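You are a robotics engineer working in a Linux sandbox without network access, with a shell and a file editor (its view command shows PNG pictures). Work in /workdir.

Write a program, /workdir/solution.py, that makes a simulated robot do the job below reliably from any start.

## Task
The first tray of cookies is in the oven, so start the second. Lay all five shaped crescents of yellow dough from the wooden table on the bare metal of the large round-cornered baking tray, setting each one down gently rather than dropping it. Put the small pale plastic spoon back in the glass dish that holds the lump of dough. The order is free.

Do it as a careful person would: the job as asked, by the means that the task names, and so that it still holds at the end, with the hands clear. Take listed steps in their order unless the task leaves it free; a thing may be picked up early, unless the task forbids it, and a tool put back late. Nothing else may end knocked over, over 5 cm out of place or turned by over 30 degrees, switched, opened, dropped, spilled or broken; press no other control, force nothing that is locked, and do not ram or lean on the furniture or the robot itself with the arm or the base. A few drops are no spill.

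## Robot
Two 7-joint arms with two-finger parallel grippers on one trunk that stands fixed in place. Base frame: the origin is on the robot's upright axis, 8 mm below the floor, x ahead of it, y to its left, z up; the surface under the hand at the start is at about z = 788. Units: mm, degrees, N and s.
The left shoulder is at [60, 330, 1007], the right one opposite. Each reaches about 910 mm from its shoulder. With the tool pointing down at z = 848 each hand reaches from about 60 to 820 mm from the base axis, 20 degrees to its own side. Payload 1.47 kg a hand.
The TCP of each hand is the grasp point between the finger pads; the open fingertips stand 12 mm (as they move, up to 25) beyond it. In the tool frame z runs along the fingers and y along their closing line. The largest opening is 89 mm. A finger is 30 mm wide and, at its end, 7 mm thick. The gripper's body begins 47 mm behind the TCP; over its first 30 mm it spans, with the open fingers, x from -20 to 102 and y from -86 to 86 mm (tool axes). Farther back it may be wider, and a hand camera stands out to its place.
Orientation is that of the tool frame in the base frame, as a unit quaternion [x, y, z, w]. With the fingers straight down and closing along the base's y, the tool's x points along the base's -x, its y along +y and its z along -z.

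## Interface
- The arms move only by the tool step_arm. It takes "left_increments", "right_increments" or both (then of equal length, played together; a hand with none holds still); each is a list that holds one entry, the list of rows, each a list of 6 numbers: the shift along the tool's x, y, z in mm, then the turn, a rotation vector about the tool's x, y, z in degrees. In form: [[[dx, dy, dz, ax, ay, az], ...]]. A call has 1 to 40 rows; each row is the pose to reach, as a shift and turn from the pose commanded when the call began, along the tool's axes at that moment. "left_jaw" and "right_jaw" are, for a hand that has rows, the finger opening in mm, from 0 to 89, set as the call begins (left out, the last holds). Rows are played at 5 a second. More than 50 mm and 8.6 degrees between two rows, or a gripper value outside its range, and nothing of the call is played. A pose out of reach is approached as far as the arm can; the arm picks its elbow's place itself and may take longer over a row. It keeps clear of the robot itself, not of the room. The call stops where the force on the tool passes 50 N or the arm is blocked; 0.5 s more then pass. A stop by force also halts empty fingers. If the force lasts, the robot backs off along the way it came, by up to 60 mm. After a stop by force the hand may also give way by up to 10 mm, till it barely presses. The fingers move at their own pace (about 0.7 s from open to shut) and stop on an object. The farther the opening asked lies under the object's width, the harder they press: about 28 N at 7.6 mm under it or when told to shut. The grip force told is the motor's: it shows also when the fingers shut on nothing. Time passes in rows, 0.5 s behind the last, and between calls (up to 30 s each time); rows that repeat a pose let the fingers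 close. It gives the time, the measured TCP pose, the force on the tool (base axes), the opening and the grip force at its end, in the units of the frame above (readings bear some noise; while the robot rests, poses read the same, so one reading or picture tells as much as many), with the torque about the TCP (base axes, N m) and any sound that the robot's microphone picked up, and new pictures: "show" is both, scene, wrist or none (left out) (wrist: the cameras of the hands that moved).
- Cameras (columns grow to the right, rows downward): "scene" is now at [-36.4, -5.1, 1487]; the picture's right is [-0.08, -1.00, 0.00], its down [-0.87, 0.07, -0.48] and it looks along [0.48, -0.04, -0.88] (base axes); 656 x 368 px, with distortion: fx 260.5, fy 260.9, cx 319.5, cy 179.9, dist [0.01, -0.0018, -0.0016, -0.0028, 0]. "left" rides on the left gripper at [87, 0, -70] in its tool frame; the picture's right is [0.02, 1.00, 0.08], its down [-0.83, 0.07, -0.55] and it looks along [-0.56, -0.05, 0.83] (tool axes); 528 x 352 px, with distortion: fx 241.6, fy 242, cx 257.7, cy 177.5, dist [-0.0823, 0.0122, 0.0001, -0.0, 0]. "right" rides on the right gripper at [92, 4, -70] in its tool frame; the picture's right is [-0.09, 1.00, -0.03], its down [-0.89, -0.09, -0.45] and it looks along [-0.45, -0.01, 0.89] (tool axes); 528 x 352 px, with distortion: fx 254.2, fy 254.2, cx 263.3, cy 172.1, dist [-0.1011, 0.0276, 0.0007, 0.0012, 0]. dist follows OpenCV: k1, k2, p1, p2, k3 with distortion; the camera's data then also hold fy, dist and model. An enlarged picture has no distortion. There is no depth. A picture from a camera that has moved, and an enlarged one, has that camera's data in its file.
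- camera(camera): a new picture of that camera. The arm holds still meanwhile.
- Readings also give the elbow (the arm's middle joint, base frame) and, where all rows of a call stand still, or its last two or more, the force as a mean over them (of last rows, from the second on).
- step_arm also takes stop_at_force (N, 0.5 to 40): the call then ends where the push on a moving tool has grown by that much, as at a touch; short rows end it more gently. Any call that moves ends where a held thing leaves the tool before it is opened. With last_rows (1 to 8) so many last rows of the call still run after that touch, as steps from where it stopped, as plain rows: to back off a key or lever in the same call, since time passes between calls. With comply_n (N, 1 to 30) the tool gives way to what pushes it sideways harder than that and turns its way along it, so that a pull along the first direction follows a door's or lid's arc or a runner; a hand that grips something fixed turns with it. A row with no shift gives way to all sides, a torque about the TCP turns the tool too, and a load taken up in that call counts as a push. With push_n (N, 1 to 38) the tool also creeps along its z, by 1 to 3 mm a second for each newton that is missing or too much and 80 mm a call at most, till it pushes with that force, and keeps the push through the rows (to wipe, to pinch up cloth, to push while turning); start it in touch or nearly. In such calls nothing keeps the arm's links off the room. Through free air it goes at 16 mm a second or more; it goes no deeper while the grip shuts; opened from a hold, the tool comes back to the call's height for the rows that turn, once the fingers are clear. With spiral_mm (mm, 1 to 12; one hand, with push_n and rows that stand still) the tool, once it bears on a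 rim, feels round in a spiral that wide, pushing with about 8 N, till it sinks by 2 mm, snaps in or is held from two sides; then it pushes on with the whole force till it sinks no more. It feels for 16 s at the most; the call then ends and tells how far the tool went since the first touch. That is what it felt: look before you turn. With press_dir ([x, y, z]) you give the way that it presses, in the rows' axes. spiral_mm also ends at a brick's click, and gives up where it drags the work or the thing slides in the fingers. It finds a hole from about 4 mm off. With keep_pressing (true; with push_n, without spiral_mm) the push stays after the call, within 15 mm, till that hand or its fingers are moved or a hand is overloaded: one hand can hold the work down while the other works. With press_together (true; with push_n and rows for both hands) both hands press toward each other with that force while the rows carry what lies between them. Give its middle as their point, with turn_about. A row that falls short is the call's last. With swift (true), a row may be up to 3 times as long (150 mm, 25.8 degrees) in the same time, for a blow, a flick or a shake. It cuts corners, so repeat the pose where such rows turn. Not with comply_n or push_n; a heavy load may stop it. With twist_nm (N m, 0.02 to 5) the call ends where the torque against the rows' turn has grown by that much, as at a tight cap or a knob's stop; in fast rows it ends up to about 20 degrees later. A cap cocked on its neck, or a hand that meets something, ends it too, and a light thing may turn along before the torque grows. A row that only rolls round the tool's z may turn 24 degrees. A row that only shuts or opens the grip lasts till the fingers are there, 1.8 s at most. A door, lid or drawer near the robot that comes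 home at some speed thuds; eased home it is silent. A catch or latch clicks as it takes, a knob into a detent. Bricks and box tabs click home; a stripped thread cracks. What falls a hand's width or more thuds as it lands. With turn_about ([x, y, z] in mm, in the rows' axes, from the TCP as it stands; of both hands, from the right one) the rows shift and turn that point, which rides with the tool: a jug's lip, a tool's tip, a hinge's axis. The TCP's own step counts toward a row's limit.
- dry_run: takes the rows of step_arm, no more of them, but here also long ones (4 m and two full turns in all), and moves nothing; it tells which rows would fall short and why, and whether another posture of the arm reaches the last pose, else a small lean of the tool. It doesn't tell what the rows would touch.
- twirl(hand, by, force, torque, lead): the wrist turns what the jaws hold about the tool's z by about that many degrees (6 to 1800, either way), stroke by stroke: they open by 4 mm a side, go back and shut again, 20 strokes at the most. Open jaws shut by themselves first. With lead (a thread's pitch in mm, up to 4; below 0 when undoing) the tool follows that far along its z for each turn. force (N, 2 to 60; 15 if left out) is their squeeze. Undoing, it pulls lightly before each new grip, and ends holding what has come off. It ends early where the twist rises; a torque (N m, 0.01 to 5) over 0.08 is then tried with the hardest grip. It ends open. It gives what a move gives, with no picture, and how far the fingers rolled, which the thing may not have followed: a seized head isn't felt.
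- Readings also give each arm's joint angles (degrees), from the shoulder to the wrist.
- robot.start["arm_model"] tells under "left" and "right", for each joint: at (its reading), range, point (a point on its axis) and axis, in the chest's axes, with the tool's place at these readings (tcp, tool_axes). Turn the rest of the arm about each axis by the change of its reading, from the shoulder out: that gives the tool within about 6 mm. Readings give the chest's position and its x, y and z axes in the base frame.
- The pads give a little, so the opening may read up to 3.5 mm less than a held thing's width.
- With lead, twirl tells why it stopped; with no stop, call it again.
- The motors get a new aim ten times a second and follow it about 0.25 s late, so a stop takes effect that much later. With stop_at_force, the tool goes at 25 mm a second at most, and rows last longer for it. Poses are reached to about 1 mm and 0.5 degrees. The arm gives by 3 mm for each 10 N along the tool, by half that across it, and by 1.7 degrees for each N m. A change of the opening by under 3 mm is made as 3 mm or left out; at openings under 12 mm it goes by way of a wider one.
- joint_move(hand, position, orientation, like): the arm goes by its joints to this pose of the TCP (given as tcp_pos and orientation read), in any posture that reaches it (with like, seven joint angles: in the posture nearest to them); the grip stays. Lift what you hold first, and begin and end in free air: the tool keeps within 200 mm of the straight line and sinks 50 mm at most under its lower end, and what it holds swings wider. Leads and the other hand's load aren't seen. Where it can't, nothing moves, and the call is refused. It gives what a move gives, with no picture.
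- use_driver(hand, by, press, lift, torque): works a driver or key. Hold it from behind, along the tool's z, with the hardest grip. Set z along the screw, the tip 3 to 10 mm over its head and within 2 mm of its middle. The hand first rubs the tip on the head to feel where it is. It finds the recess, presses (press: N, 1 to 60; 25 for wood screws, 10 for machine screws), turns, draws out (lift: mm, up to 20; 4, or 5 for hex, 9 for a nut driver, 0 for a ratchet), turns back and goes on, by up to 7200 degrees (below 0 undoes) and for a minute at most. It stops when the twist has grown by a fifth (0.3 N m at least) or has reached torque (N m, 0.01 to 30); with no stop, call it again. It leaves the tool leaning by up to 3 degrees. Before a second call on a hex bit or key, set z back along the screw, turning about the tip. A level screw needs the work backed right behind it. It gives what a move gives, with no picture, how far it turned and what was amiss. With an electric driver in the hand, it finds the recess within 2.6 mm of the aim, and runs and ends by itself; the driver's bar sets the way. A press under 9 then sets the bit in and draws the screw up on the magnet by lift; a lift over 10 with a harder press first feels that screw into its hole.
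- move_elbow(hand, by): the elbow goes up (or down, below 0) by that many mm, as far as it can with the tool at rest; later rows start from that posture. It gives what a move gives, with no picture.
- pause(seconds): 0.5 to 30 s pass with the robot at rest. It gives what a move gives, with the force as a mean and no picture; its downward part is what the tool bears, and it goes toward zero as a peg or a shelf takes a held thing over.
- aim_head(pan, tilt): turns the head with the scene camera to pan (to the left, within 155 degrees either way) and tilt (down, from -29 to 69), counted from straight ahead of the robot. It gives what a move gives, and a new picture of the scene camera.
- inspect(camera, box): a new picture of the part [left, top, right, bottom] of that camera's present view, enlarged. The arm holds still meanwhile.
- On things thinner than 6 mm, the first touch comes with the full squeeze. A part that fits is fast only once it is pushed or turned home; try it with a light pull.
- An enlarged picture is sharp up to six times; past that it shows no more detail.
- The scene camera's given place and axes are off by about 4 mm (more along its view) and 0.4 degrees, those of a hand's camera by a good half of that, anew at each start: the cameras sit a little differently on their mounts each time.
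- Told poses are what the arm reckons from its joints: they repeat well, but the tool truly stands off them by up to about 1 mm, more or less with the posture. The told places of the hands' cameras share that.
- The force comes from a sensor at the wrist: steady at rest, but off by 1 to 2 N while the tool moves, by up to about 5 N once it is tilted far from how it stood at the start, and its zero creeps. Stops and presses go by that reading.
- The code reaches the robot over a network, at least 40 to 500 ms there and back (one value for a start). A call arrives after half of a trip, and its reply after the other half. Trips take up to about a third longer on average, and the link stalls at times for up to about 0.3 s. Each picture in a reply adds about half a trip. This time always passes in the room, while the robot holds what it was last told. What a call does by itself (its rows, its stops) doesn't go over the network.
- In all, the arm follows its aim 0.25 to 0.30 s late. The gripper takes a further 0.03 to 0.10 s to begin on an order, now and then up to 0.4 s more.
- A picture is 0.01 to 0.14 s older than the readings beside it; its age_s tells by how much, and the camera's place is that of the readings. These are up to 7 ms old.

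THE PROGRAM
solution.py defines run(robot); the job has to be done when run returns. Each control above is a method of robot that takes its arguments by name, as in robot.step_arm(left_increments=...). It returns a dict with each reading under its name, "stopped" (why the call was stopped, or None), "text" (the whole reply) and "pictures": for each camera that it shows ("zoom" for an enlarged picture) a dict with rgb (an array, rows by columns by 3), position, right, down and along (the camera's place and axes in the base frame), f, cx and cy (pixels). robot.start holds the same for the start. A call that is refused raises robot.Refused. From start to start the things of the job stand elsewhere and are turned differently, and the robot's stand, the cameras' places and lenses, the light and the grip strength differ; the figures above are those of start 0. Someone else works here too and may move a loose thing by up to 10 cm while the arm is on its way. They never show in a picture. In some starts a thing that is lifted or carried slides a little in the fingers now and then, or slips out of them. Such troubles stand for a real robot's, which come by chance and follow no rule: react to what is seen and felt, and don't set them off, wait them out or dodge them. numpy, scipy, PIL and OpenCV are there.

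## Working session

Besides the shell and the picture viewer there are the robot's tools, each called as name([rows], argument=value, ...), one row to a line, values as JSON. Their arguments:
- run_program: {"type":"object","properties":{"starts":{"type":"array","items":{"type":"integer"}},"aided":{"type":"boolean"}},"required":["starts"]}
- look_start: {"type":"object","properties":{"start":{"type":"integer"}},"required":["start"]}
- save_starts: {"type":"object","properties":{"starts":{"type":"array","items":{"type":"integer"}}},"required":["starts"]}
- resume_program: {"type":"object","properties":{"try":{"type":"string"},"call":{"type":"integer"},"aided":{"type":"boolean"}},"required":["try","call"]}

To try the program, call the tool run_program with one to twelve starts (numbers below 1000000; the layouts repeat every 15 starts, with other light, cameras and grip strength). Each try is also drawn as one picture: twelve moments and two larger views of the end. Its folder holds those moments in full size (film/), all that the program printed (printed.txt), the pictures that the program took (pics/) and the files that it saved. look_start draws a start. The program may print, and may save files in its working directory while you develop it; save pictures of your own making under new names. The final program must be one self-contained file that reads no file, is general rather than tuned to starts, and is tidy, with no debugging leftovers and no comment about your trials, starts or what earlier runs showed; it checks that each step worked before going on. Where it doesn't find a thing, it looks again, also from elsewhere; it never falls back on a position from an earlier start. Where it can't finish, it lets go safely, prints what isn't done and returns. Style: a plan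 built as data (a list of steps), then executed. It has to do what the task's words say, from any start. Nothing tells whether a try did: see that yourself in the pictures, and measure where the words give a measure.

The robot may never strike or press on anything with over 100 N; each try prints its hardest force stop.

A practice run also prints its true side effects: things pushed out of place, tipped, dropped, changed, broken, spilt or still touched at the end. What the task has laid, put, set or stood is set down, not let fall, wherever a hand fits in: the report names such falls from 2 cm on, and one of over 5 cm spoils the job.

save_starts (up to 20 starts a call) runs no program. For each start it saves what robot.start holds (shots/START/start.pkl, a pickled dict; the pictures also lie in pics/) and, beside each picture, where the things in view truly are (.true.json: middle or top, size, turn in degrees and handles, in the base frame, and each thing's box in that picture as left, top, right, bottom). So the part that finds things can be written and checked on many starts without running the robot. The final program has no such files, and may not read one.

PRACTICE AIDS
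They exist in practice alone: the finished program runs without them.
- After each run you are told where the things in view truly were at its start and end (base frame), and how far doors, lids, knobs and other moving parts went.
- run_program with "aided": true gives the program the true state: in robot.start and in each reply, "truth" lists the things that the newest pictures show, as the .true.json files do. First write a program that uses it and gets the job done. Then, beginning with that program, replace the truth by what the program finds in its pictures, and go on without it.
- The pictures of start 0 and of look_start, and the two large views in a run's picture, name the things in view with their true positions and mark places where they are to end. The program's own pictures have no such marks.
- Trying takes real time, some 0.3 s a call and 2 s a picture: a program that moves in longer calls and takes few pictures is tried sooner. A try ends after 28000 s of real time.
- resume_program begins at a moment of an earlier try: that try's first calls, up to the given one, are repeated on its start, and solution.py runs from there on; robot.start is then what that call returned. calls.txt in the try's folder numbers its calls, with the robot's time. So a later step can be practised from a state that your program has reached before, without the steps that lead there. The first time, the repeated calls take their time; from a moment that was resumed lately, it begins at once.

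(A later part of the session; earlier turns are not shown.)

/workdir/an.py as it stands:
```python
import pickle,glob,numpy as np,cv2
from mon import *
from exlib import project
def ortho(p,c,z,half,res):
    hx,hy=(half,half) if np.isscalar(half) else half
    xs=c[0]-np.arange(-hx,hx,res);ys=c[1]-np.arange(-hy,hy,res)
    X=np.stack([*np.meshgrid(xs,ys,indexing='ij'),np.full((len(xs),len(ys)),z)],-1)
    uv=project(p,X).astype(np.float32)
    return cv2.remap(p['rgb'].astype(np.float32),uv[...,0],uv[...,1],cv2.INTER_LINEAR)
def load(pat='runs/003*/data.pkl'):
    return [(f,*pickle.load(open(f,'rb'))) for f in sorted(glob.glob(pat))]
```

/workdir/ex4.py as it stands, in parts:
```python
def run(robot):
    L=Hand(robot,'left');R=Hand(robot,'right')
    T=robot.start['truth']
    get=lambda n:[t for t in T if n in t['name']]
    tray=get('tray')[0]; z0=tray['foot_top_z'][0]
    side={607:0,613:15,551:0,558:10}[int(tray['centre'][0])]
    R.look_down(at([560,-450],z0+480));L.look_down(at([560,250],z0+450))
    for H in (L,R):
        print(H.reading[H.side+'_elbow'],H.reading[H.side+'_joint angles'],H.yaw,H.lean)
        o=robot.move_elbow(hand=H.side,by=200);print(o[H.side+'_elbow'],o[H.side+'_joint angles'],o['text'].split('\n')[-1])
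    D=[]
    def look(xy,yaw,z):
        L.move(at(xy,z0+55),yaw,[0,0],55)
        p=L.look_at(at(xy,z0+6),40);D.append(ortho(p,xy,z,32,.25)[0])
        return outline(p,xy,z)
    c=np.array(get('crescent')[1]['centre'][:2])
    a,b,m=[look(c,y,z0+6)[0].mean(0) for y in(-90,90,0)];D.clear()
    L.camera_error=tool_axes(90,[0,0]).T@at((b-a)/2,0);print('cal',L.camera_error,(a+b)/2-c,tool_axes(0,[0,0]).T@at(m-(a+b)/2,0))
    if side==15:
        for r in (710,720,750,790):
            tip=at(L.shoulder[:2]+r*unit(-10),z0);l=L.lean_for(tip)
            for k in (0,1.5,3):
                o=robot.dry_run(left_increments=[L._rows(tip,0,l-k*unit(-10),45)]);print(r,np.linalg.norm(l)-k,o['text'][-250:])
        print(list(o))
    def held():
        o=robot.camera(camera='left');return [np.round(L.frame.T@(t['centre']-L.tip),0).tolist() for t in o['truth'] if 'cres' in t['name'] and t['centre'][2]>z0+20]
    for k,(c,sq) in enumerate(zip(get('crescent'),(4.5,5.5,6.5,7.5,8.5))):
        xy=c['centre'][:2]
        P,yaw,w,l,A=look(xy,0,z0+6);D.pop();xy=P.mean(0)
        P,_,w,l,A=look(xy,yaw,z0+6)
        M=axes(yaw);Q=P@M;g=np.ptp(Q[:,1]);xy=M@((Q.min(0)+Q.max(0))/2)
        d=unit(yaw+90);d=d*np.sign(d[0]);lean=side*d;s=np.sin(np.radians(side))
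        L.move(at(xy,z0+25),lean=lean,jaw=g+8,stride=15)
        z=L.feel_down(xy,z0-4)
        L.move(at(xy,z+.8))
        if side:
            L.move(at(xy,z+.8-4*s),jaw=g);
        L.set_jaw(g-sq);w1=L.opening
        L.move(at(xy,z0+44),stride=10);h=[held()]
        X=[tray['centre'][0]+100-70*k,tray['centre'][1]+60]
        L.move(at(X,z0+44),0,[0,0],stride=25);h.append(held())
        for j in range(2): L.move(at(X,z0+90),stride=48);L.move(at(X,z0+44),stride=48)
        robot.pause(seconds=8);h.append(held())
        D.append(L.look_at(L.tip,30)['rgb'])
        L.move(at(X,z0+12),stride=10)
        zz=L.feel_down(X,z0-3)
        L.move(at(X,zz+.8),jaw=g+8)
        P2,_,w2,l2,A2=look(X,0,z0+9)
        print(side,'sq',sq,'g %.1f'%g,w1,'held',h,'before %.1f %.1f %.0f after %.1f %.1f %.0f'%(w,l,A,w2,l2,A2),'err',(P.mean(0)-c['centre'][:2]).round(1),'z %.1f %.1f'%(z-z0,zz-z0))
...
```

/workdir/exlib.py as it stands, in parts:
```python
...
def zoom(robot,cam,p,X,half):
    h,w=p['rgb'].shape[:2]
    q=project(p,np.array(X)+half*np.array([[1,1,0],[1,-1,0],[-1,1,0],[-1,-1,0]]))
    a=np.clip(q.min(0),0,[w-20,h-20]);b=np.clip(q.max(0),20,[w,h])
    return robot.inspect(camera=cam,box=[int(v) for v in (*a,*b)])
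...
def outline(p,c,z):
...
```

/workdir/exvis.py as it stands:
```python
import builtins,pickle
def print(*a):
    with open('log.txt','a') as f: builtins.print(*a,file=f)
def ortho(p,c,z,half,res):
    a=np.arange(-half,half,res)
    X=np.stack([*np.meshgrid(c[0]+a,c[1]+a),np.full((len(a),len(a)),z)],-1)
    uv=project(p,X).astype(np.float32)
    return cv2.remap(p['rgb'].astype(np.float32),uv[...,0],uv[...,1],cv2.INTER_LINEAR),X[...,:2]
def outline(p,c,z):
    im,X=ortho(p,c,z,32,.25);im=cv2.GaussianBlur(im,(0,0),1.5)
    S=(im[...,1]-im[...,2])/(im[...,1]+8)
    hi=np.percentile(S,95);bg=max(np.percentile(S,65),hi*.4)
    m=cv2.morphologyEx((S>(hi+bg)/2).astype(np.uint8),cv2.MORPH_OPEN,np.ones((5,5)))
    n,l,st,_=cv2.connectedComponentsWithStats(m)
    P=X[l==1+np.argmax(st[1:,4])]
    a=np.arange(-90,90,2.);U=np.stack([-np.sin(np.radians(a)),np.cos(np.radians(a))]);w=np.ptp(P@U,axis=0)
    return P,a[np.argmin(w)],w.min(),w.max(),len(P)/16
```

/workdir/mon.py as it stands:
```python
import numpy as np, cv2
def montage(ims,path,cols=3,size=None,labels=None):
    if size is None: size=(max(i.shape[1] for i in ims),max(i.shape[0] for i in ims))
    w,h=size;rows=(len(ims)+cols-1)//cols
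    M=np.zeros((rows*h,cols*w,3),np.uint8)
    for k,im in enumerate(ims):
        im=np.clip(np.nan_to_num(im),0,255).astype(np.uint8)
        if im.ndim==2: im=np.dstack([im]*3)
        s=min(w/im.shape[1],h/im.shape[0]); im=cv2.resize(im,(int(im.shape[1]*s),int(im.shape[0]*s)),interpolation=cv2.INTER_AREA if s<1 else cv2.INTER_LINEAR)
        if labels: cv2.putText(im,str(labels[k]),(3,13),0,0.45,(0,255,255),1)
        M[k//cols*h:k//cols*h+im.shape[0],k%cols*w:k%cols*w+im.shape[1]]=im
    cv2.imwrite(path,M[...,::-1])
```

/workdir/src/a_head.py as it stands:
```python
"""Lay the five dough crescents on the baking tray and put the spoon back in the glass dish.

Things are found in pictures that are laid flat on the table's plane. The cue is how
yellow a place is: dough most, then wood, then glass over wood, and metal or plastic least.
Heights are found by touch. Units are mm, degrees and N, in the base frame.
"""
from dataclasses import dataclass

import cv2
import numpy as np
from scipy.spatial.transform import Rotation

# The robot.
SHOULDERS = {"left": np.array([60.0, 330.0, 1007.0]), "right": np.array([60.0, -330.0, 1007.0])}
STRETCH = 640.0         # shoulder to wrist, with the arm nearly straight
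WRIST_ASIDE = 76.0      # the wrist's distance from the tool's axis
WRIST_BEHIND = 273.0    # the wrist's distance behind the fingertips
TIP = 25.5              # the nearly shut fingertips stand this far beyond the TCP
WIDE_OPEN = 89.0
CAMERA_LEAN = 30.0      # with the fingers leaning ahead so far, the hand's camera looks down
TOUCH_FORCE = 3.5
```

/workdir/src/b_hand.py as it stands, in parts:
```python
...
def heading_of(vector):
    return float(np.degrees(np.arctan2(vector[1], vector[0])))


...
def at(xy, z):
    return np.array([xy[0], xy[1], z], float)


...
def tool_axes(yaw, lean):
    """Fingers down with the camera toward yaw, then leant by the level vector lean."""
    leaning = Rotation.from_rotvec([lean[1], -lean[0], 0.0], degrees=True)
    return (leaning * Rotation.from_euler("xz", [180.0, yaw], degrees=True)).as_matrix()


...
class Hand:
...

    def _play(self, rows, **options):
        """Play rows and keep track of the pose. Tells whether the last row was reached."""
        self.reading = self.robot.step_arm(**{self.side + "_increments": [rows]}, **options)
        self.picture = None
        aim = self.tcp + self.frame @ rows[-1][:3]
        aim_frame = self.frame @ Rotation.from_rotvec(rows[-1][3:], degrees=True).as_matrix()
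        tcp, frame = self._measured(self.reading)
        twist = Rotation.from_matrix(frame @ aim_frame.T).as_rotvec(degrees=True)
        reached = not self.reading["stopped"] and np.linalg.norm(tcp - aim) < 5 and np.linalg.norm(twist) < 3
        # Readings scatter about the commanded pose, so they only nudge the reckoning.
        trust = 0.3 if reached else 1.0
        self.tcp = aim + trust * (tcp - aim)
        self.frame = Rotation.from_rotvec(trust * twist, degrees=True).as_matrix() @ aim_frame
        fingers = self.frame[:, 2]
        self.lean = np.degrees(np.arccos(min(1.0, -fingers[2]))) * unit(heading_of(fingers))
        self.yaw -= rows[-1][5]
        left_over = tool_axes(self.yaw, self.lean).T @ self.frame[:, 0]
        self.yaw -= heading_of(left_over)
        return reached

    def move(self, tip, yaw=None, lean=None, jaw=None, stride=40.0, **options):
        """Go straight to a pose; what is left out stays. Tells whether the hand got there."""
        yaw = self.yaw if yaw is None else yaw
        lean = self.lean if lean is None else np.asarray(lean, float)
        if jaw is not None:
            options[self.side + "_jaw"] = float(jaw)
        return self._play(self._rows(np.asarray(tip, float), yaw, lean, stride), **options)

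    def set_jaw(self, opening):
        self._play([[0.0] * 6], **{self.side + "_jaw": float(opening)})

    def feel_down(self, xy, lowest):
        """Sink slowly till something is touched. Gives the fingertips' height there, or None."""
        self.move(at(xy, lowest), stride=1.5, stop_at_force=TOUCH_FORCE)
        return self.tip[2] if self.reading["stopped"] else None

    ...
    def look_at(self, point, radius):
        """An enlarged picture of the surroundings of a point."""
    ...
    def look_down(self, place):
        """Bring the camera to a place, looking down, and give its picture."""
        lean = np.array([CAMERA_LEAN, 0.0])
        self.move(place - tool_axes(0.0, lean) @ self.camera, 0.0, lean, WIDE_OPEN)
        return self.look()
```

run_program(starts=[0,1,2,3], aided=true)

```text
start 0: the program crashed; ended at 268 s after 159 calls; force stops 0; side effects: none; picture: runs/007_start0/film.png
truly, at the start (base frame, mm): dough crescent middle [520.0, 373.0, 794.0]; round-cornered baking tray middle [607.0, 6.0, 803.0], turned -84.0 degrees; dough crescent middle [541.0, 276.0, 794.0]; dough crescent middle [751.0, 257.0, 794.0]; dough crescent middle [601.0, 291.0, 794.0]; dough crescent middle [359.0, 350.0, 794.0]; plastic spoon middle [332.0, -398.0, 790.0], turned -85.0 degrees; glass dish middle [535.0, -388.0, 810.0], turned -72.0 degrees; dough bit middle [506.0, -369.0, 798.0]; dough bit middle [540.0, -362.0, 797.0]; dough lump middle [548.0, -410.0, 808.0]
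truly, at the end (base frame, mm): dough crescent middle [707.0, 23.0, 797.0]; round-cornered baking tray middle [607.0, 6.0, 803.0], turned -84.0 degrees; dough crescent middle [637.0, 102.0, 800.0]; dough crescent middle [566.0, 66.0, 797.0]; dough crescent middle [498.0, 110.0, 797.0]; dough crescent middle [427.0, 71.0, 797.0]; plastic spoon middle [332.0, -398.0, 790.0], turned -85.0 degrees; glass dish middle [535.0, -388.0, 810.0], turned -72.0 degrees; dough lump middle [548.0, -410.0, 808.0]; mixer speed slider middle [721.0, -647.0, 942.0], slid to 0.0 (shut 0.0, open 24.0); dough bit middle [506.0, -369.0, 798.0]; dough bit middle [540.0, -362.0, 797.0]; hand mixer middle [692.0, -652.0, 863.0], turned -83.0 degrees
truly, parts that move: mixer speed slider slides from 0 (shut) to 24 (open) mm: 0 at the start, 0 to 0 on the way, 0 at the end
Traceback (most recent call last):
  File "solution.py", line 260, in run
    R.move(at(xy,z0+60),R.yaw_along(s['yaw'],xy),[0,0],30);R.move(at(xy,z0+10),stride=15)
    ~~~~~~^^^^^^^^^^^^^^^^^^^^^^^^^^^^^^^^^^^^^^^^^^^^^^^^
  File "solution.py", line 155, in move
    return self._play(self._rows(np.asarray(tip, float), yaw, lean, stride), **options)
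           ~~~~~~~~~~^^^^^^^^^^^^^^^^^^^^^^^^^^^^^^^^^^^^^^^^^^^^^^^^^^^^^^^^^^^^^^^^^^
  File "solution.py", line 131, in _play
    self.reading = self.robot.step_arm(**{self.side + "_increments": [rows]}, **options)
                   ~~~~~~~~~~~~~~~~~~~^^^^^^^^^^^^^^^^^^^^^^^^^^^^^^^^^^^^^^^^^^^^^^^^^^
Refused: row 1 steps farther than a row can; nothing moved

start 1: the program crashed; ended at 17 s after 7 calls; force stops 0; side effects: none; picture: runs/007_start1/film.png
truly, at the start (base frame, mm): dough crescent middle [576.0, 409.0, 785.0]; round-cornered baking tray middle [613.0, 21.0, 794.0], turned 98.0 degrees; dough crescent middle [528.0, 388.0, 785.0]; dough crescent middle [455.0, 261.0, 785.0]; dough crescent middle [710.0, 428.0, 785.0]; dough crescent middle [472.0, 375.0, 785.0]; plastic spoon middle [416.0, -414.0, 781.0], turned -32.0 degrees; glass dish middle [748.0, -378.0, 801.0], turned 77.0 degrees
truly, at the end (base frame, mm): dough crescent middle [576.0, 409.0, 785.0]; round-cornered baking tray middle [613.0, 21.0, 794.0], turned 98.0 degrees; dough crescent middle [528.0, 388.0, 785.0]; dough crescent middle [455.0, 261.0, 785.0]; dough crescent middle [710.0, 428.0, 785.0]; dough crescent middle [472.0, 375.0, 785.0]; plastic spoon middle [416.0, -414.0, 781.0], turned -32.0 degrees; glass dish middle [748.0, -378.0, 801.0], turned 77.0 degrees; mixer speed slider middle [731.0, -609.0, 933.0], slid to 0.0 (shut 0.0, open 24.0); hand mixer middle [703.0, -615.0, 854.0], turned -80.0 degrees; dough bit middle [731.0, -399.0, 788.0]; dough lump middle [748.0, -353.0, 799.0]; dough bit middle [763.0, -410.0, 789.0]
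truly, parts that move: mixer speed slider slides from 0 (shut) to 24 (open) mm: 0 at the start, 0 to 0 on the way, 0 at the end
Traceback (most recent call last):
  File "solution.py", line 223, in run
    a,b,m=[look(c,y,z0+6)[0].mean(0) for y in(-90,90,0)];D.clear()
           ~~~~^^^^^^^^^^
  File "solution.py", line 219, in look
    L.move(at(xy,z0+55),yaw,[0,0],55)
    ~~~~~~^^^^^^^^^^^^^^^^^^^^^^^^^^^
  File "solution.py", line 155, in move
    return self._play(self._rows(np.asarray(tip, float), yaw, lean, stride), **options)
           ~~~~~~~~~~^^^^^^^^^^^^^^^^^^^^^^^^^^^^^^^^^^^^^^^^^^^^^^^^^^^^^^^^^^^^^^^^^^
  File "solution.py", line 131, in _play
    self.reading = self.robot.step_arm(**{self.side + "_increments": [rows]}, **options)
                   ~~~~~~~~~~~~~~~~~~~^^^^^^^^^^^^^^^^^^^^^^^^^^^^^^^^^^^^^^^^^^^^^^^^^^
Refused: row 1 steps farther than a row can; nothing moved

start 2: the program crashed; ended at 28 s after 16 calls; force stops 0; side effects: none; picture: runs/007_start2/film.png
truly, at the start (base frame, mm): dough crescent middle [322.0, 303.0, 791.0]; round-cornered baking tray middle [551.0, -17.0, 801.0], turned -81.0 degrees; dough crescent middle [476.0, 212.0, 791.0]; dough crescent middle [631.0, 282.0, 791.0]; dough crescent middle [719.0, 345.0, 791.0]; dough crescent middle [295.0, 243.0, 791.0]; plastic spoon middle [316.0, -455.0, 788.0], turned -91.0 degrees; glass dish middle [541.0, -422.0, 807.0], turned -80.0 degrees
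truly, at the end (base frame, mm): dough crescent middle [322.0, 303.0, 791.0]; round-cornered baking tray middle [551.0, -17.0, 801.0], turned -81.0 degrees; dough crescent middle [476.0, 212.0, 791.0]; dough crescent middle [631.0, 282.0, 791.0]; dough crescent middle [719.0, 345.0, 791.0]; dough crescent middle [295.0, 243.0, 791.0]; plastic spoon middle [316.0, -455.0, 788.0], turned -91.0 degrees; glass dish middle [541.0, -422.0, 807.0], turned -80.0 degrees; dough lump middle [551.0, -445.0, 805.0]; mixer speed slider middle [695.0, -664.0, 940.0], slid to 0.0 (shut 0.0, open 24.0); dough bit middle [515.0, -398.0, 796.0]; dough bit middle [549.0, -396.0, 795.0]; hand mixer middle [667.0, -670.0, 861.0], turned -80.0 degrees
truly, parts that move: mixer speed slider slides from 0 (shut) to 24 (open) mm: 0 at the start, 0 to 0 on the way, 0 at the end
Traceback (most recent call last):
  File "solution.py", line 235, in run
    P,yaw,w,l,A=look(xy,0,z0+6);D.pop();xy=P.mean(0)
                ~~~~^^^^^^^^^^^
  File "solution.py", line 219, in look
    L.move(at(xy,z0+55),yaw,[0,0],55)
    ~~~~~~^^^^^^^^^^^^^^^^^^^^^^^^^^^
  File "solution.py", line 155, in move
    return self._play(self._rows(np.asarray(tip, float), yaw, lean, stride), **options)
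           ~~~~~~~~~~^^^^^^^^^^^^^^^^^^^^^^^^^^^^^^^^^^^^^^^^^^^^^^^^^^^^^^^^^^^^^^^^^^
  File "solution.py", line 131, in _play
    self.reading = self.robot.step_arm(**{self.side + "_increments": [rows]}, **options)
                   ~~~~~~~~~~~~~~~~~~~^^^^^^^^^^^^^^^^^^^^^^^^^^^^^^^^^^^^^^^^^^^^^^^^^^
Refused: row 1 steps farther than a row can; nothing moved

start 3: the program crashed; ended at 232 s after 164 calls; force stops 0; side effects: none; picture: runs/007_start3/film.png
truly, at the start (base frame, mm): dough crescent middle [277.0, 349.0, 784.0]; round-cornered baking tray middle [558.0, -9.0, 793.0], turned 93.0 degrees; dough crescent middle [355.0, 226.0, 784.0]; dough crescent middle [707.0, 376.0, 783.0]; dough crescent middle [472.0, 358.0, 784.0]; dough crescent middle [496.0, 307.0, 784.0]; plastic spoon middle [283.0, -411.0, 780.0], turned 125.0 degrees; glass dish middle [674.0, -409.0, 800.0], turned -3.0 degrees
truly, at the end (base frame, mm): dough crescent middle [655.0, 59.0, 786.0]; round-cornered baking tray middle [558.0, -9.0, 793.0], turned 93.0 degrees; dough crescent middle [587.0, 47.0, 786.0]; dough crescent middle [515.0, 51.0, 786.0]; dough crescent middle [449.0, 79.0, 789.0]; dough crescent middle [379.0, 52.0, 786.0]; plastic spoon middle [283.0, -411.0, 780.0], turned 125.0 degrees; glass dish middle [674.0, -409.0, 800.0], turned -3.0 degrees; mixer speed slider middle [647.0, -664.0, 932.0], slid to 0.0 (shut 0.0, open 24.0); dough bit middle [645.0, -428.0, 788.0]; dough bit middle [651.0, -395.0, 787.0]; hand mixer middle [618.0, -668.0, 853.0], turned -84.0 degrees; dough lump middle [699.0, -404.0, 798.0]
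truly, parts that move: mixer speed slider slides from 0 (shut) to 24 (open) mm: 0 at the start, 0 to 0 on the way, 0 at the end
Traceback (most recent call last):
  File "solution.py", line 260, in run
    R.move(at(xy,z0+60),R.yaw_along(s['yaw'],xy),[0,0],30);R.move(at(xy,z0+10),stride=15)
    ~~~~~~^^^^^^^^^^^^^^^^^^^^^^^^^^^^^^^^^^^^^^^^^^^^^^^^
  File "solution.py", line 155, in move
    return self._play(self._rows(np.asarray(tip, float), yaw, lean, stride), **options)
           ~~~~~~~~~~^^^^^^^^^^^^^^^^^^^^^^^^^^^^^^^^^^^^^^^^^^^^^^^^^^^^^^^^^^^^^^^^^^
  File "solution.py", line 131, in _play
    self.reading = self.robot.step_arm(**{self.side + "_increments": [rows]}, **options)
                   ~~~~~~~~~~~~~~~~~~~^^^^^^^^^^^^^^^^^^^^^^^^^^^^^^^^^^^^^^^^^^^^^^^^^^
Refused: row 1 steps farther than a row can; nothing moved
```

```bash
cd /workdir; R=$(ls runs | tail -1 | cut -c1-3); cat runs/$R*/log.txt | sed 's/\.0,/,/g;s/\.0\]/]/g'; python - <<E
from an import *
ims=[];e=[]
for f in sorted(glob.glob('runs/$R*/data.pkl')):
    D,E=pickle.load(open(f,'rb'));ims+=D;e+=[p['rgb'] for p in E]
montage(ims,'v/m0.png',15,(130,130));montage(e,'v/m1.png',5,(390,260))
E
```

```text
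[-11, 338, 1296] [8.8, -23.9, 2.9, 124.3, -5.9, 50.4, 14.2] -0.035592820196883146 [29.97212433 -0.04408696]
[-9.9, 338, 1296.1] [8.9, -23.9, 2.8, 124.2, -5.9, 50.4, 14.1] head pan, tilt: [-4.4, 61.3]
[-13.1, -354.9, 1294.9] [6.1, -24.2, -18.9, 118.4, -1, 55.4, -13] 360.0355927878006 [29.97211083  0.07886432]
[-13, -355.1, 1294.1] [6.1, -24.3, -18.9, 118.5, -1.1, 55.4, -13.1] head pan, tilt: [-4.4, 61.3]
cal [ 9.57719521e-01 -1.60041591e+00 -1.95994422e-16] [-0.52268956  0.08424357] [ 6.33893127e-01 -1.85302828e+00 -2.26930515e-16]
0 sq 4.5 g 23.3 18.9 held [[[-0, 0, -5]], [[-1, 0, -5]], [[-1, 0, -3]]] before 23.3 34.4 571 after 12.2 30.7 265 err [0.8 0.2] z -0.2 3.2
0 sq 5.5 g 23.1 17.9 held [[[-0, -1, -5]], [[0, -1, -4]], [[1, -0, -6]]] before 23.1 33.9 566 after 9.2 52.8 245 err [-0.7  0.1] z -0.1 3.3
0 sq 6.5 g 23.0 16.1 held [[[-2, -1, -5]], [[-1, -0, -5]], [[-0, -0, -6]]] before 23.0 33.0 545 after 18.2 33.0 462 err [ 1.4 -0.4] z 0.1 3.3
0 sq 7.5 g 23.3 16.1 held [[[-0, -1, -5]], [[0, -1, -4]], [[0, -1, -5]]] before 23.3 34.0 568 after 3.0 18.5 31 err [0.3 0.7] z -0.1 3.2
0 sq 8.5 g 24.8 16.1 held [[[0, -1, -5]], [[0, -0, -4]], [[-0, -1, -5]]] before 23.8 34.9 561 after 21.3 33.6 503 err [-0.1  0.5] z -0.3 3.3
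[-21.9, 281, 1289] [-17.4, -27.5, 24.4, 126.2, 9.3, 49.2, 3.2] 359.9643914813559 [30.08070003  0.06022629]
[-18, 316.1, 1294] [-2.2, -25.3, 12.3, 126.4, -0.2, 48.6, 10.5] head pan, tilt: [-1.4, 54.6]
[-14.1, -342.9, 1294.9] [-0.3, -24.3, -14.2, 120.2, 1.8, 54.1, -15.2] 359.928840208998 [ 3.00385290e+01 -1.86535181e-02]
[-13.9, -343.1, 1295] [-0.2, -24.3, -14.1, 120.2, 1.7, 54.1, -15.3] head pan, tilt: [-1.4, 54.6]
[-16, 334, 1294.8] [6.5, -24.9, 4.8, 125.2, -4.9, 50.4, 13.7] 0.035592820196892916 [29.97212433  0.04408696]
[-16, 334, 1294.8] [6.6, -24.9, 4.8, 125.2, -5, 50.4, 13.6] head pan, tilt: [1.9, 51.1]
[-7.1, -329.1, 1297.2] [-7.2, -23, -8.4, 118.4, 5.6, 55.6, -17.5] 359.9288144960589 [29.97216719  0.05093571]
[-7.1, -329.1, 1297.2] [-7.2, -23.1, -8.3, 118.5, 5.5, 55.6, -17.6] head pan, tilt: [1.9, 51.1]
cal [ 7.31987668e-02 -2.32717654e+00 -2.84996930e-16] [-0.66427331  0.87077941] [2.43366425e-01 1.87605806e+00 2.29750849e-16]
[-24.9, 304.1, 1290.9] [-7.5, -26.9, 15.7, 127.4, 3.5, 48.8, 6.9] -2.398081733190338e-14 [30.03853945  0.03476121]
[-24.9, 304.9, 1291.2] [-7.4, -26.9, 15.7, 127.4, 3.5, 48.8, 6.8] head pan, tilt: [-15.8, 62]
[-8.2, -330, 1296.8] [-7.1, -23.1, -8.6, 119.3, 5.7, 54.6, -17.9] 359.96442007949815 [3.00385474e+01 2.54344326e-02]
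[-8, -329, 1296.9] [-7.1, -23.2, -8.6, 119.4, 5.6, 54.6, -17.9] head pan, tilt: [-15.8, 62]
cal [ 1.03980392e-01 -2.41305223e+00 -2.95513669e-16] [-0.14092378 -1.13727115] [ 9.43088915e-01 -2.44625141e+00 -2.99579396e-16]
10 sq 4.5 g 23.1 18.8 held [[[-4, -0, -2]], [[-4, 1, -2]], [[-3, -0, -2]]] before 23.1 37.0 596 after 23.3 34.8 556 err [ 2.1 -1.2] z 3.2 3.2
10 sq 5.5 g 23.3 18.0 held [[[-2, -0, -1]], [[-1, -1, -1]], [[-1, 1, -2]]] before 23.3 34.8 577 after 22.2 34.3 537 err [ 0.2 -1.3] z 3.2 3.1
10 sq 6.5 g 23.1 16.1 held [[[-3, -0, -2]], [[-4, -0, -1]], [[-3, -1, -2]]] before 22.6 39.4 617 after 19.2 33.9 484 err [ 3.7 -1.9] z 3.3 3.0
10 sq 7.5 g 22.8 15.1 held [[[-1, -0, -3]], [[-1, -0, -3]], [[-1, -0, -3]]] before 22.8 36.3 595 after 11.2 41.7 399 err [0.5 0.1] z 3.2 3.0
10 sq 8.5 g 23.1 14.4 held [[[1, -1, -2]], [[1, -1, -2]], [[0, -1, -2]]] before 23.1 34.1 576 after 20.5 35.5 501 err [0.3 0.6] z 3.4 3.6Traceback (most recent call last):
  File "<stdin>", line 5, in <module>
  File "/workdir/mon.py", line 12, in montage
    cv2.imwrite(path,M[...,::-1])
    ~~~~~~~~~~~^^^^^^^^^^^^^^^^^^
cv2.error: OpenCV(4.12.0) /io/opencv/modules/imgcodecs/src/loadsave.cpp:1146: error: (-215:Assertion failed) !_img.empty() in function 'imwrite'
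```

View /workdir/v/m0.png

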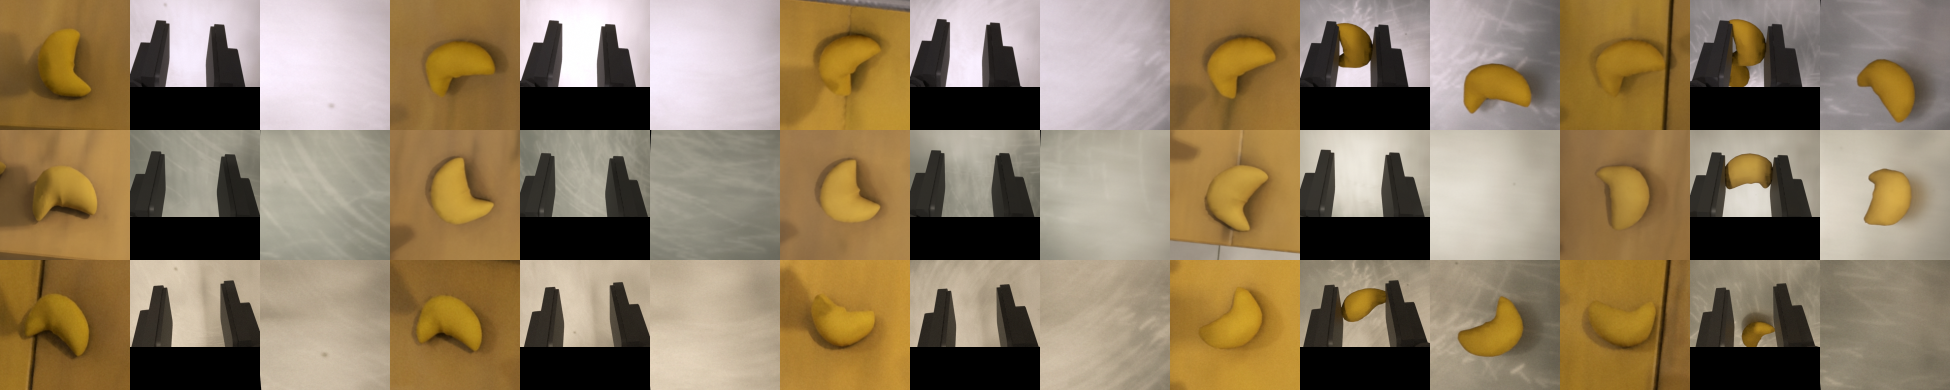

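View /workdir/v/m1.png

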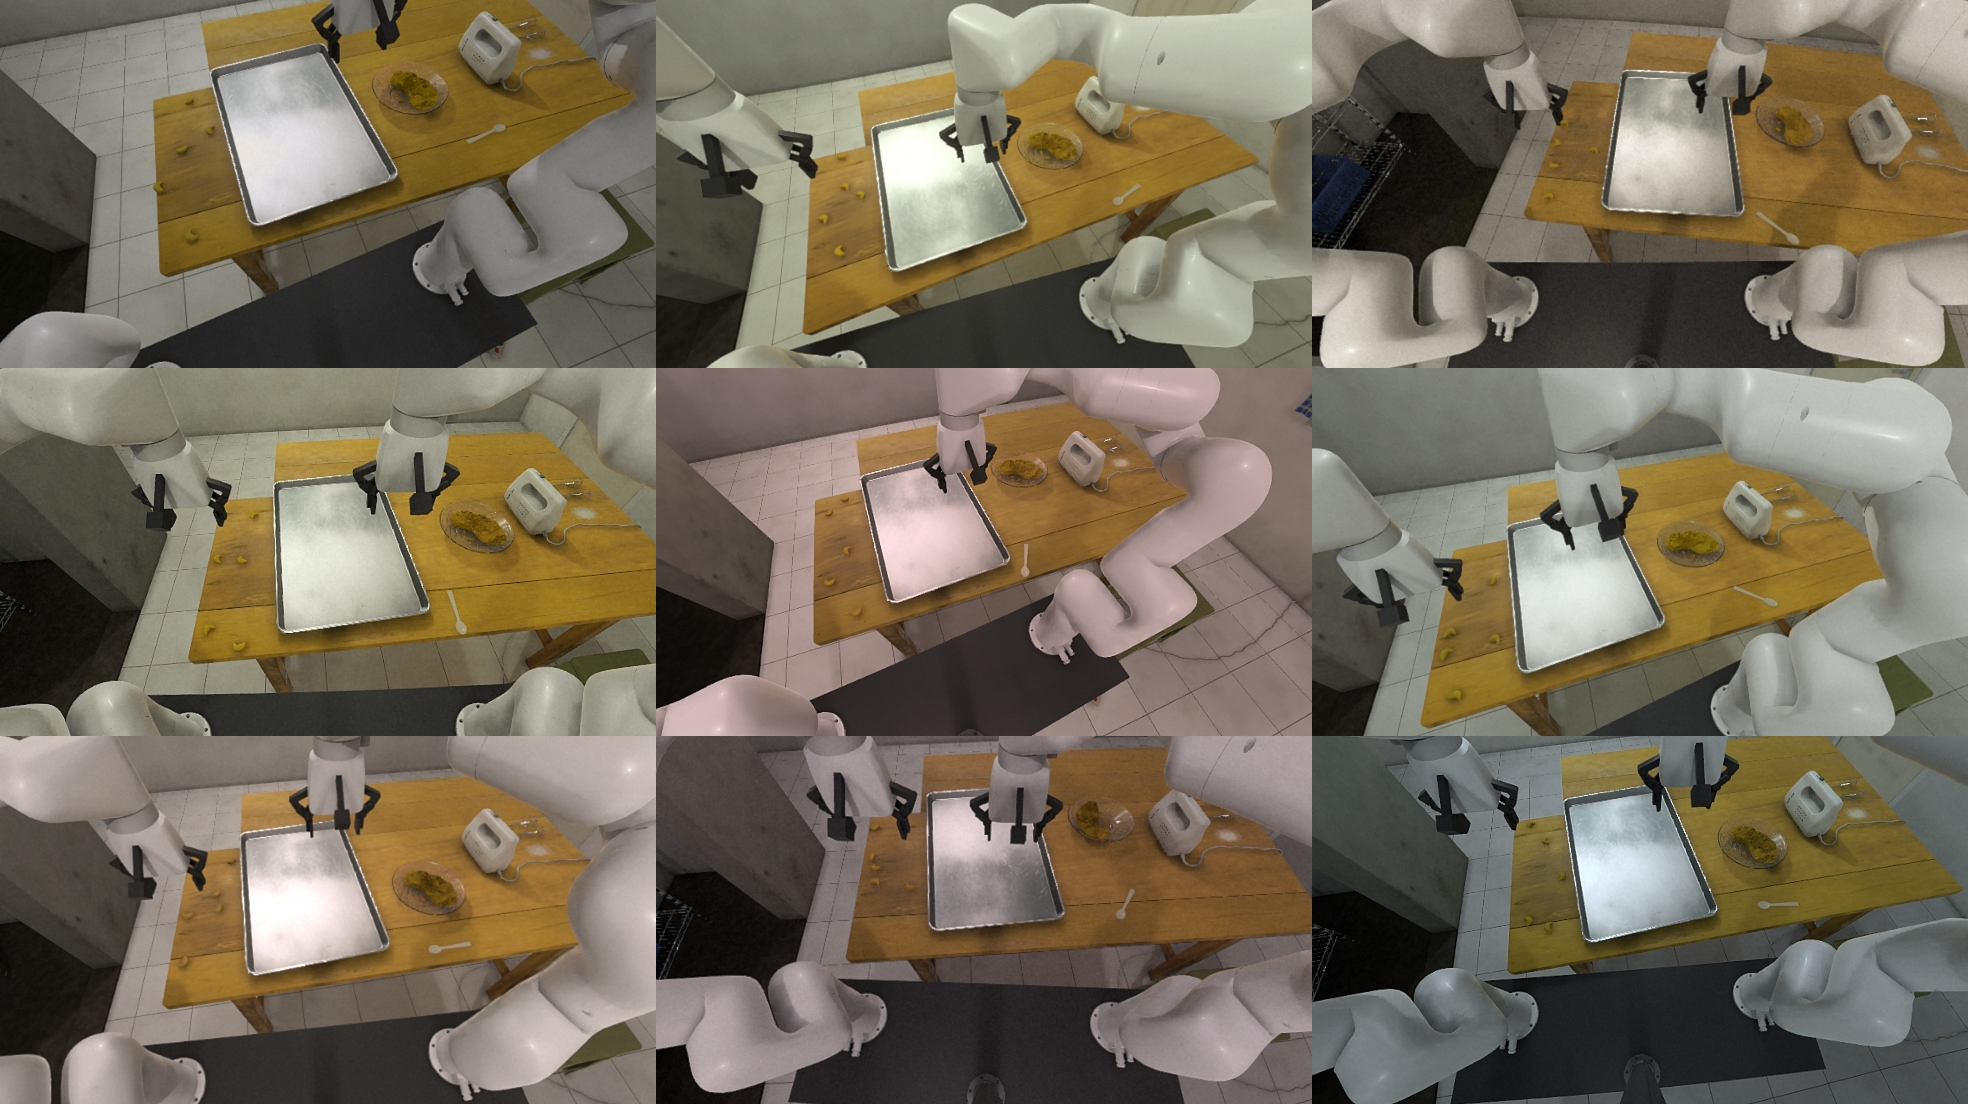

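```bash
cd /workdir; python - <<E
from an import *
fs=sorted(glob.glob('runs/007_start0/pics/*zoom.png'))[3:]
print(len(fs))
ims=[]
for k in range(5): ims+=[fs[4*k+2]]
for k in range(5): ims+=[fs[4*k+3]]
montage([cv2.imread(f)[...,::-1] for f in ims],'v/m0.png',5,(330,260))
E
```

```text
20
```

View /workdir/v/m0.png

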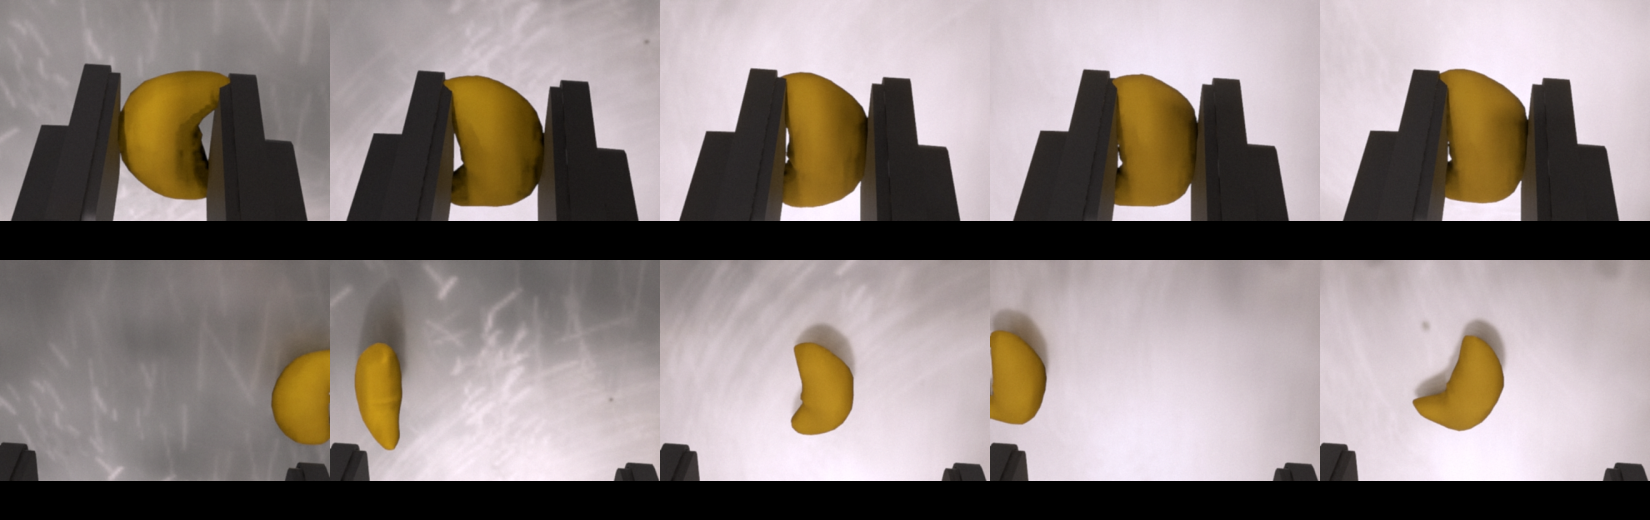

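```bash
cd /workdir; python - <<'E'
s=open('src/b_hand.py').read()
s=s.replace('''        self.yaw -= rows[-1][5]
        left_over = tool_axes(self.yaw, self.lean).T @ self.frame[:, 0]
        self.yaw -= heading_of(left_over)
''','''        self.yaw = yaw - heading_of(tool_axes(yaw, self.lean).T @ self.frame[:, 0])
''').replace("def _play(self, rows, **options)","def _play(self, rows, yaw, **options)").replace("yaw, lean, stride), **options)","yaw, lean, stride), yaw, **options)").replace("[[0.0] * 6], **","[[0.0] * 6], self.yaw, **")
open('src/b_hand.py','w').write(s)
s=open('ex4.py').read()
a=s.index("    for H in (L,R)");b=s.index("    D=[]")
s=s[:a]+s[b:]
s=s.replace("if side==15:","if 1:").replace("for k,(c,sq) in enumerate(zip(get('crescent'),(4.5,5.5,6.5,7.5,8.5))):","for k,(c,sq) in enumerate(zip(get('crescent'),(4.5,5.5,5.5,7.5))):")
a=s.index("        L.move(at(X,z0+44),0,[0,0],stride=25)");b=s.index("    L.look_down(at([560,250],z0+450))\n    E=[]")
s=s[:a]+'''        L.move(at(X,z0+44),90,[0,0],stride=25)
        R.move(at(X,z0+70)-[0,230,0],-90,[0,15])
        L.move(at(X,z0+12),stride=10)
        zz=L.feel_down(X,z0-3)
        L.move(at(X,zz+.8))
        def snap(): D.append(R.look_at(at(X,z0+10),28)['rgb'])
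        snap();D.append(L.look_at(L.tip,24)['rgb'])
        L.set_jaw(w1+4);snap()
        L.set_jaw(w1+8);snap()
        L.set_jaw(w1+14);snap();D.append(L.look_at(L.tip,24)['rgb'])
        L.move(at(X,zz+16),stride=3);snap()
        L.move(at(X,zz+60),stride=10)
'''+s[b:]
s=s.replace("    E=[]\n","    E=[];R.look_down(at([560,-450],z0+480))\n")
open('ex5.py','w').write(s)
E
cat src/a_head.py src/b_hand.py exvis.py ex5.py > solution.py
```

```text
(no output)
```

run_program(starts=[0], aided=true)

```text
start 0: the program ran to its end; ended at 260 s after 177 calls; force stops 0; side effects: none; picture: runs/008_start0/film.png
truly, at the start (base frame, mm): dough crescent middle [520.0, 373.0, 794.0]; round-cornered baking tray middle [607.0, 6.0, 803.0], turned -84.0 degrees; dough crescent middle [541.0, 276.0, 794.0]; dough crescent middle [751.0, 257.0, 794.0]; dough crescent middle [601.0, 291.0, 794.0]; dough crescent middle [359.0, 350.0, 794.0]; plastic spoon middle [332.0, -398.0, 790.0], turned -85.0 degrees; glass dish middle [535.0, -388.0, 810.0], turned -72.0 degrees; dough bit middle [506.0, -369.0, 798.0]; dough bit middle [540.0, -362.0, 797.0]; dough lump middle [548.0, -410.0, 808.0]
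truly, at the end (base frame, mm): dough crescent middle [724.0, 63.0, 801.0]; round-cornered baking tray middle [607.0, 6.0, 803.0], turned -84.0 degrees; dough crescent middle [631.0, 66.0, 797.0]; dough crescent middle [555.0, 70.0, 801.0]; dough crescent middle [493.0, 66.0, 797.0]; dough crescent middle [359.0, 350.0, 794.0]; plastic spoon middle [520.0, -356.0, 804.0], turned 33.0 degrees; glass dish middle [535.0, -388.0, 810.0], turned -72.0 degrees; dough bit middle [506.0, -369.0, 798.0]; dough lump middle [548.0, -410.0, 808.0]; dough bit middle [540.0, -362.0, 797.0]; hand mixer middle [692.0, -652.0, 863.0], turned -83.0 degrees
truly, parts that move: mixer speed slider slides from 0 (shut) to 24 (open) mm: 0 at the start, 0 to 0 on the way, 0 at the end
```

```bash
cd /workdir; rm v/*; R=$(ls runs | tail -1 | cut -c1-3); cat runs/$R*/log.txt | sed 's/\.0,/,/g;s/\.0\]/]/g'; python - <<E
from an import *
ims=[];e=[]
for f in sorted(glob.glob('runs/$R*/data.pkl')):
    D,E=pickle.load(open(f,'rb'));ims+=D;e+=[p['rgb'] for p in E]
montage(ims,'v/m0.png',7,(280,190));montage(e,'v/m1.png',5,(390,260))
E
```

```text
cal [ 8.12571421e-01 -1.33606669e+00 -1.63620979e-16] [-0.55132884  0.33715513] [ 8.07117743e-01 -1.68258100e+00 -2.06056744e-16]
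710 0.0 every row is in reach
710 -1.5 every row is in reach
710 -3.0 every row is in reach
720 1.4999999999999998 every row is in reach
720 -2.220446049250313e-16 every row is in reach
720 -1.5000000000000002 left hand would fall short: row 6 (row 6: the arm is stretched; short by 5.0 mm and 0.0 degrees; no clear posture reaches the last pose from here; it does with the tool turned by [0, -15, 0] degrees about the base axes)
750 7.999999999999999 every row is in reach
750 6.499999999999999 every row is in reach
750 4.999999999999999 every row is in reach
790 16.5 every row is in reach
790 15.0 every row is in reach
790 13.5 left hand would fall short: row 7 (row 7: the arm is stretched; short by 5.0 mm and 0.0 degrees; no clear posture reaches the last pose from here; it does with the tool turned by [0, -15, 1] degrees about the base axes)
['stopped', 'text', 'left hand would fall short', 'truth', 'pictures']
spoon -0.09974500764974437 11.3 21.6
11.3 21.5
touch 19.800867400739094 10.8 [-0.3, -0.5, 0.5]
[{'name': 'plastic spoon', 'centre': [515, -347, 808], 'size': [132, 27, 8], 'yaw': 31, 'tilt': 3, 'foot_top_z': [801, 816]}]
[{'name': 'plastic spoon', 'centre': [520, -356, 804], 'size': [132, 27, 8], 'yaw': 33, 'tilt': 14, 'foot_top_z': [795, 813]}, {'name': 'hand mixer', 'centre': [692, -652, 863], 'size': [86, 224, 150], 'yaw': -83, 'tilt': 0, 'foot_top_z': [788, 938], 'handles': [[687, -653, 922]]}]
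```

View /workdir/v/m0.png

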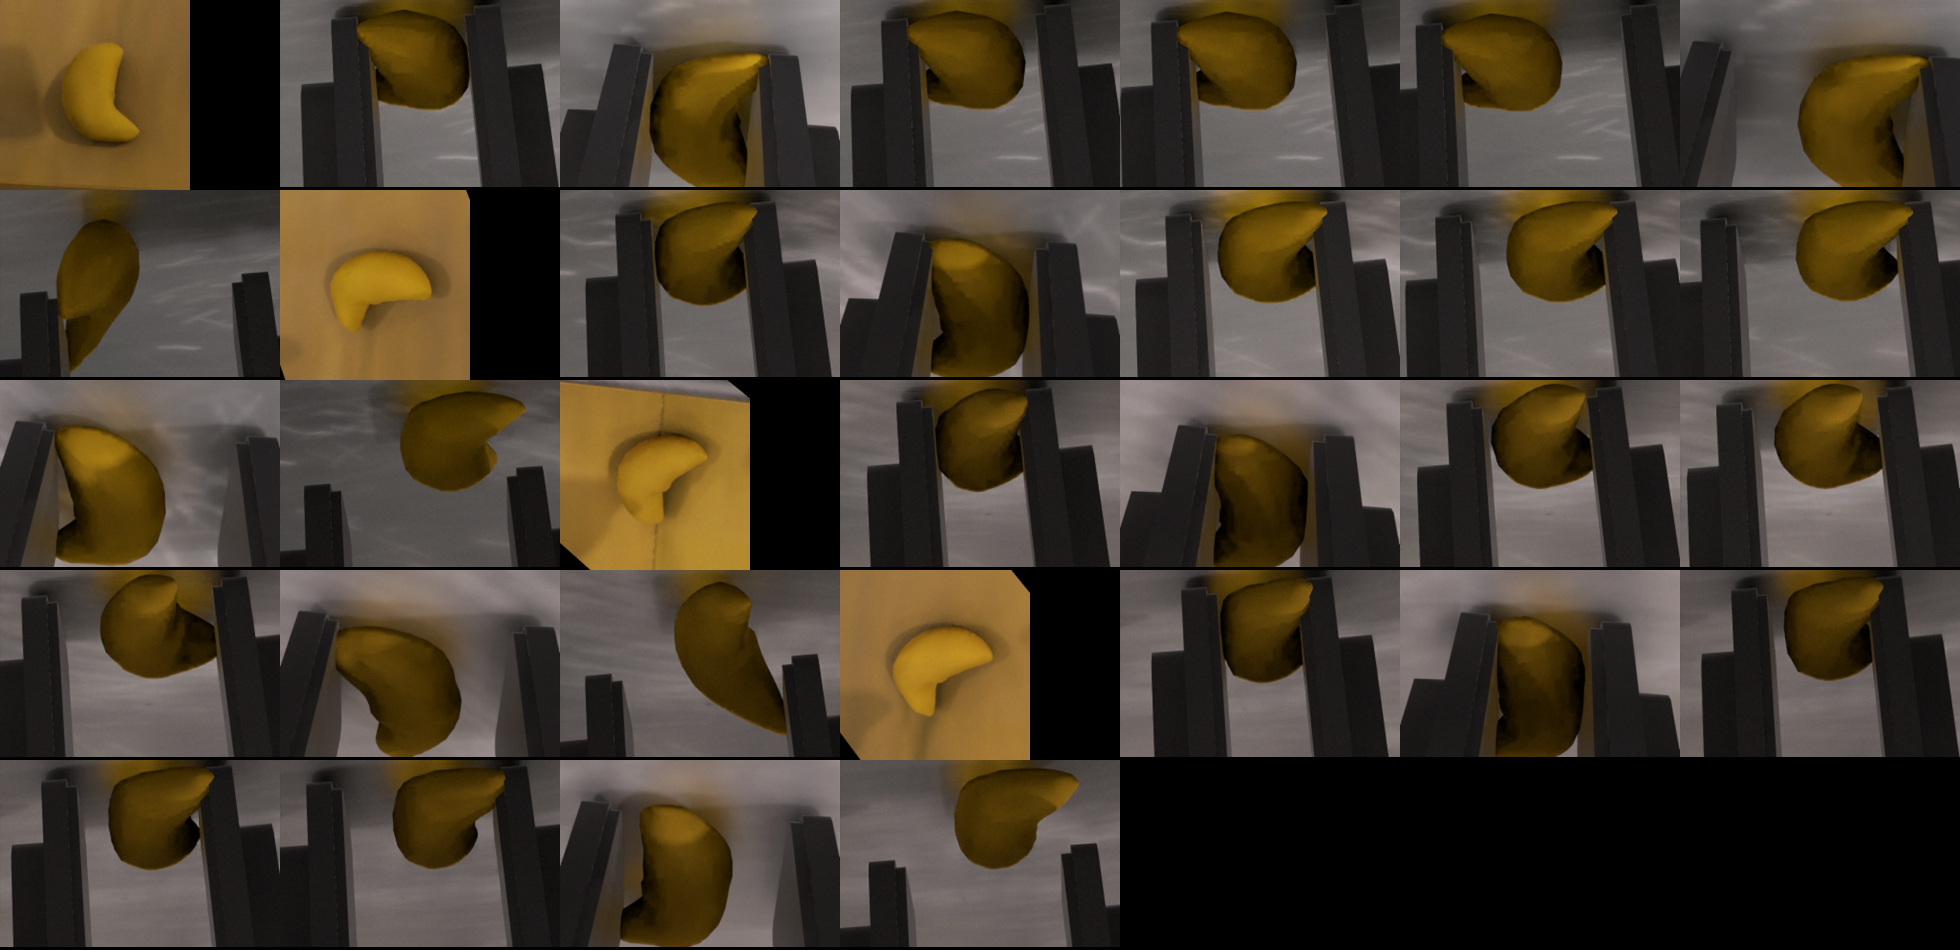

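View /workdir/v/m1.png

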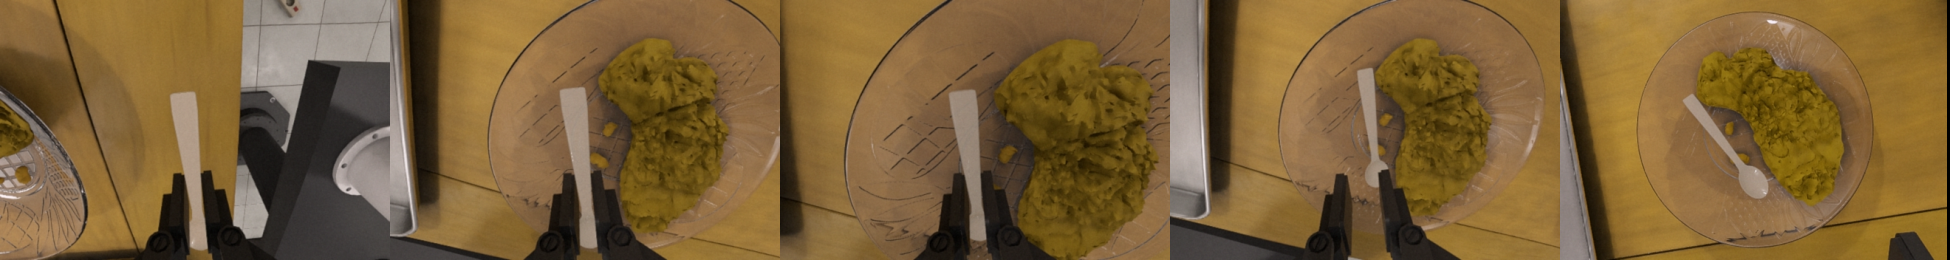

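```bash
cd /workdir; python - <<'E'
from an import *
import exlib
from scipy.spatial import ConvexHull
acc=[];ims=[]
for f,z0,D in load():
    T=[d for d in D if d[0]=='head'][0][3];C=[t for t in T if 'cres' in t['name']]
    for c,d in zip(C,[d for d in D if d[0]=='topz']):
        P,a,w,l,A=exlib.outline(d[2],c['centre'],z0+6)
        H=P[ConvexHull(P).vertices];e=np.roll(H,-1,0)-H;k=np.argmax(np.hypot(*e.T));u=e[k]/np.hypot(*e[k]);n=np.array([u[1],-u[0]])
        Q=(P-P.mean(0))@np.c_[-u,n]
        im=np.zeros((240,240),np.uint8);im[(120-Q[:,1]*5).astype(int).clip(0,239),(120+Q[:,0]*5).astype(int).clip(0,239)]=200
        im=cv2.morphologyEx(im,cv2.MORPH_CLOSE,np.ones((3,3)));im[20::25]+=40;im[:,20::25]|=40
        ims.append(im);acc.append('%.1f %.1f %.1f %d'%(np.hypot(*e[k]),*np.ptp(Q,axis=0),A))
montage(ims[:15],'v/m0.png',5,labels=acc)
E
```

```text
(no output)
```

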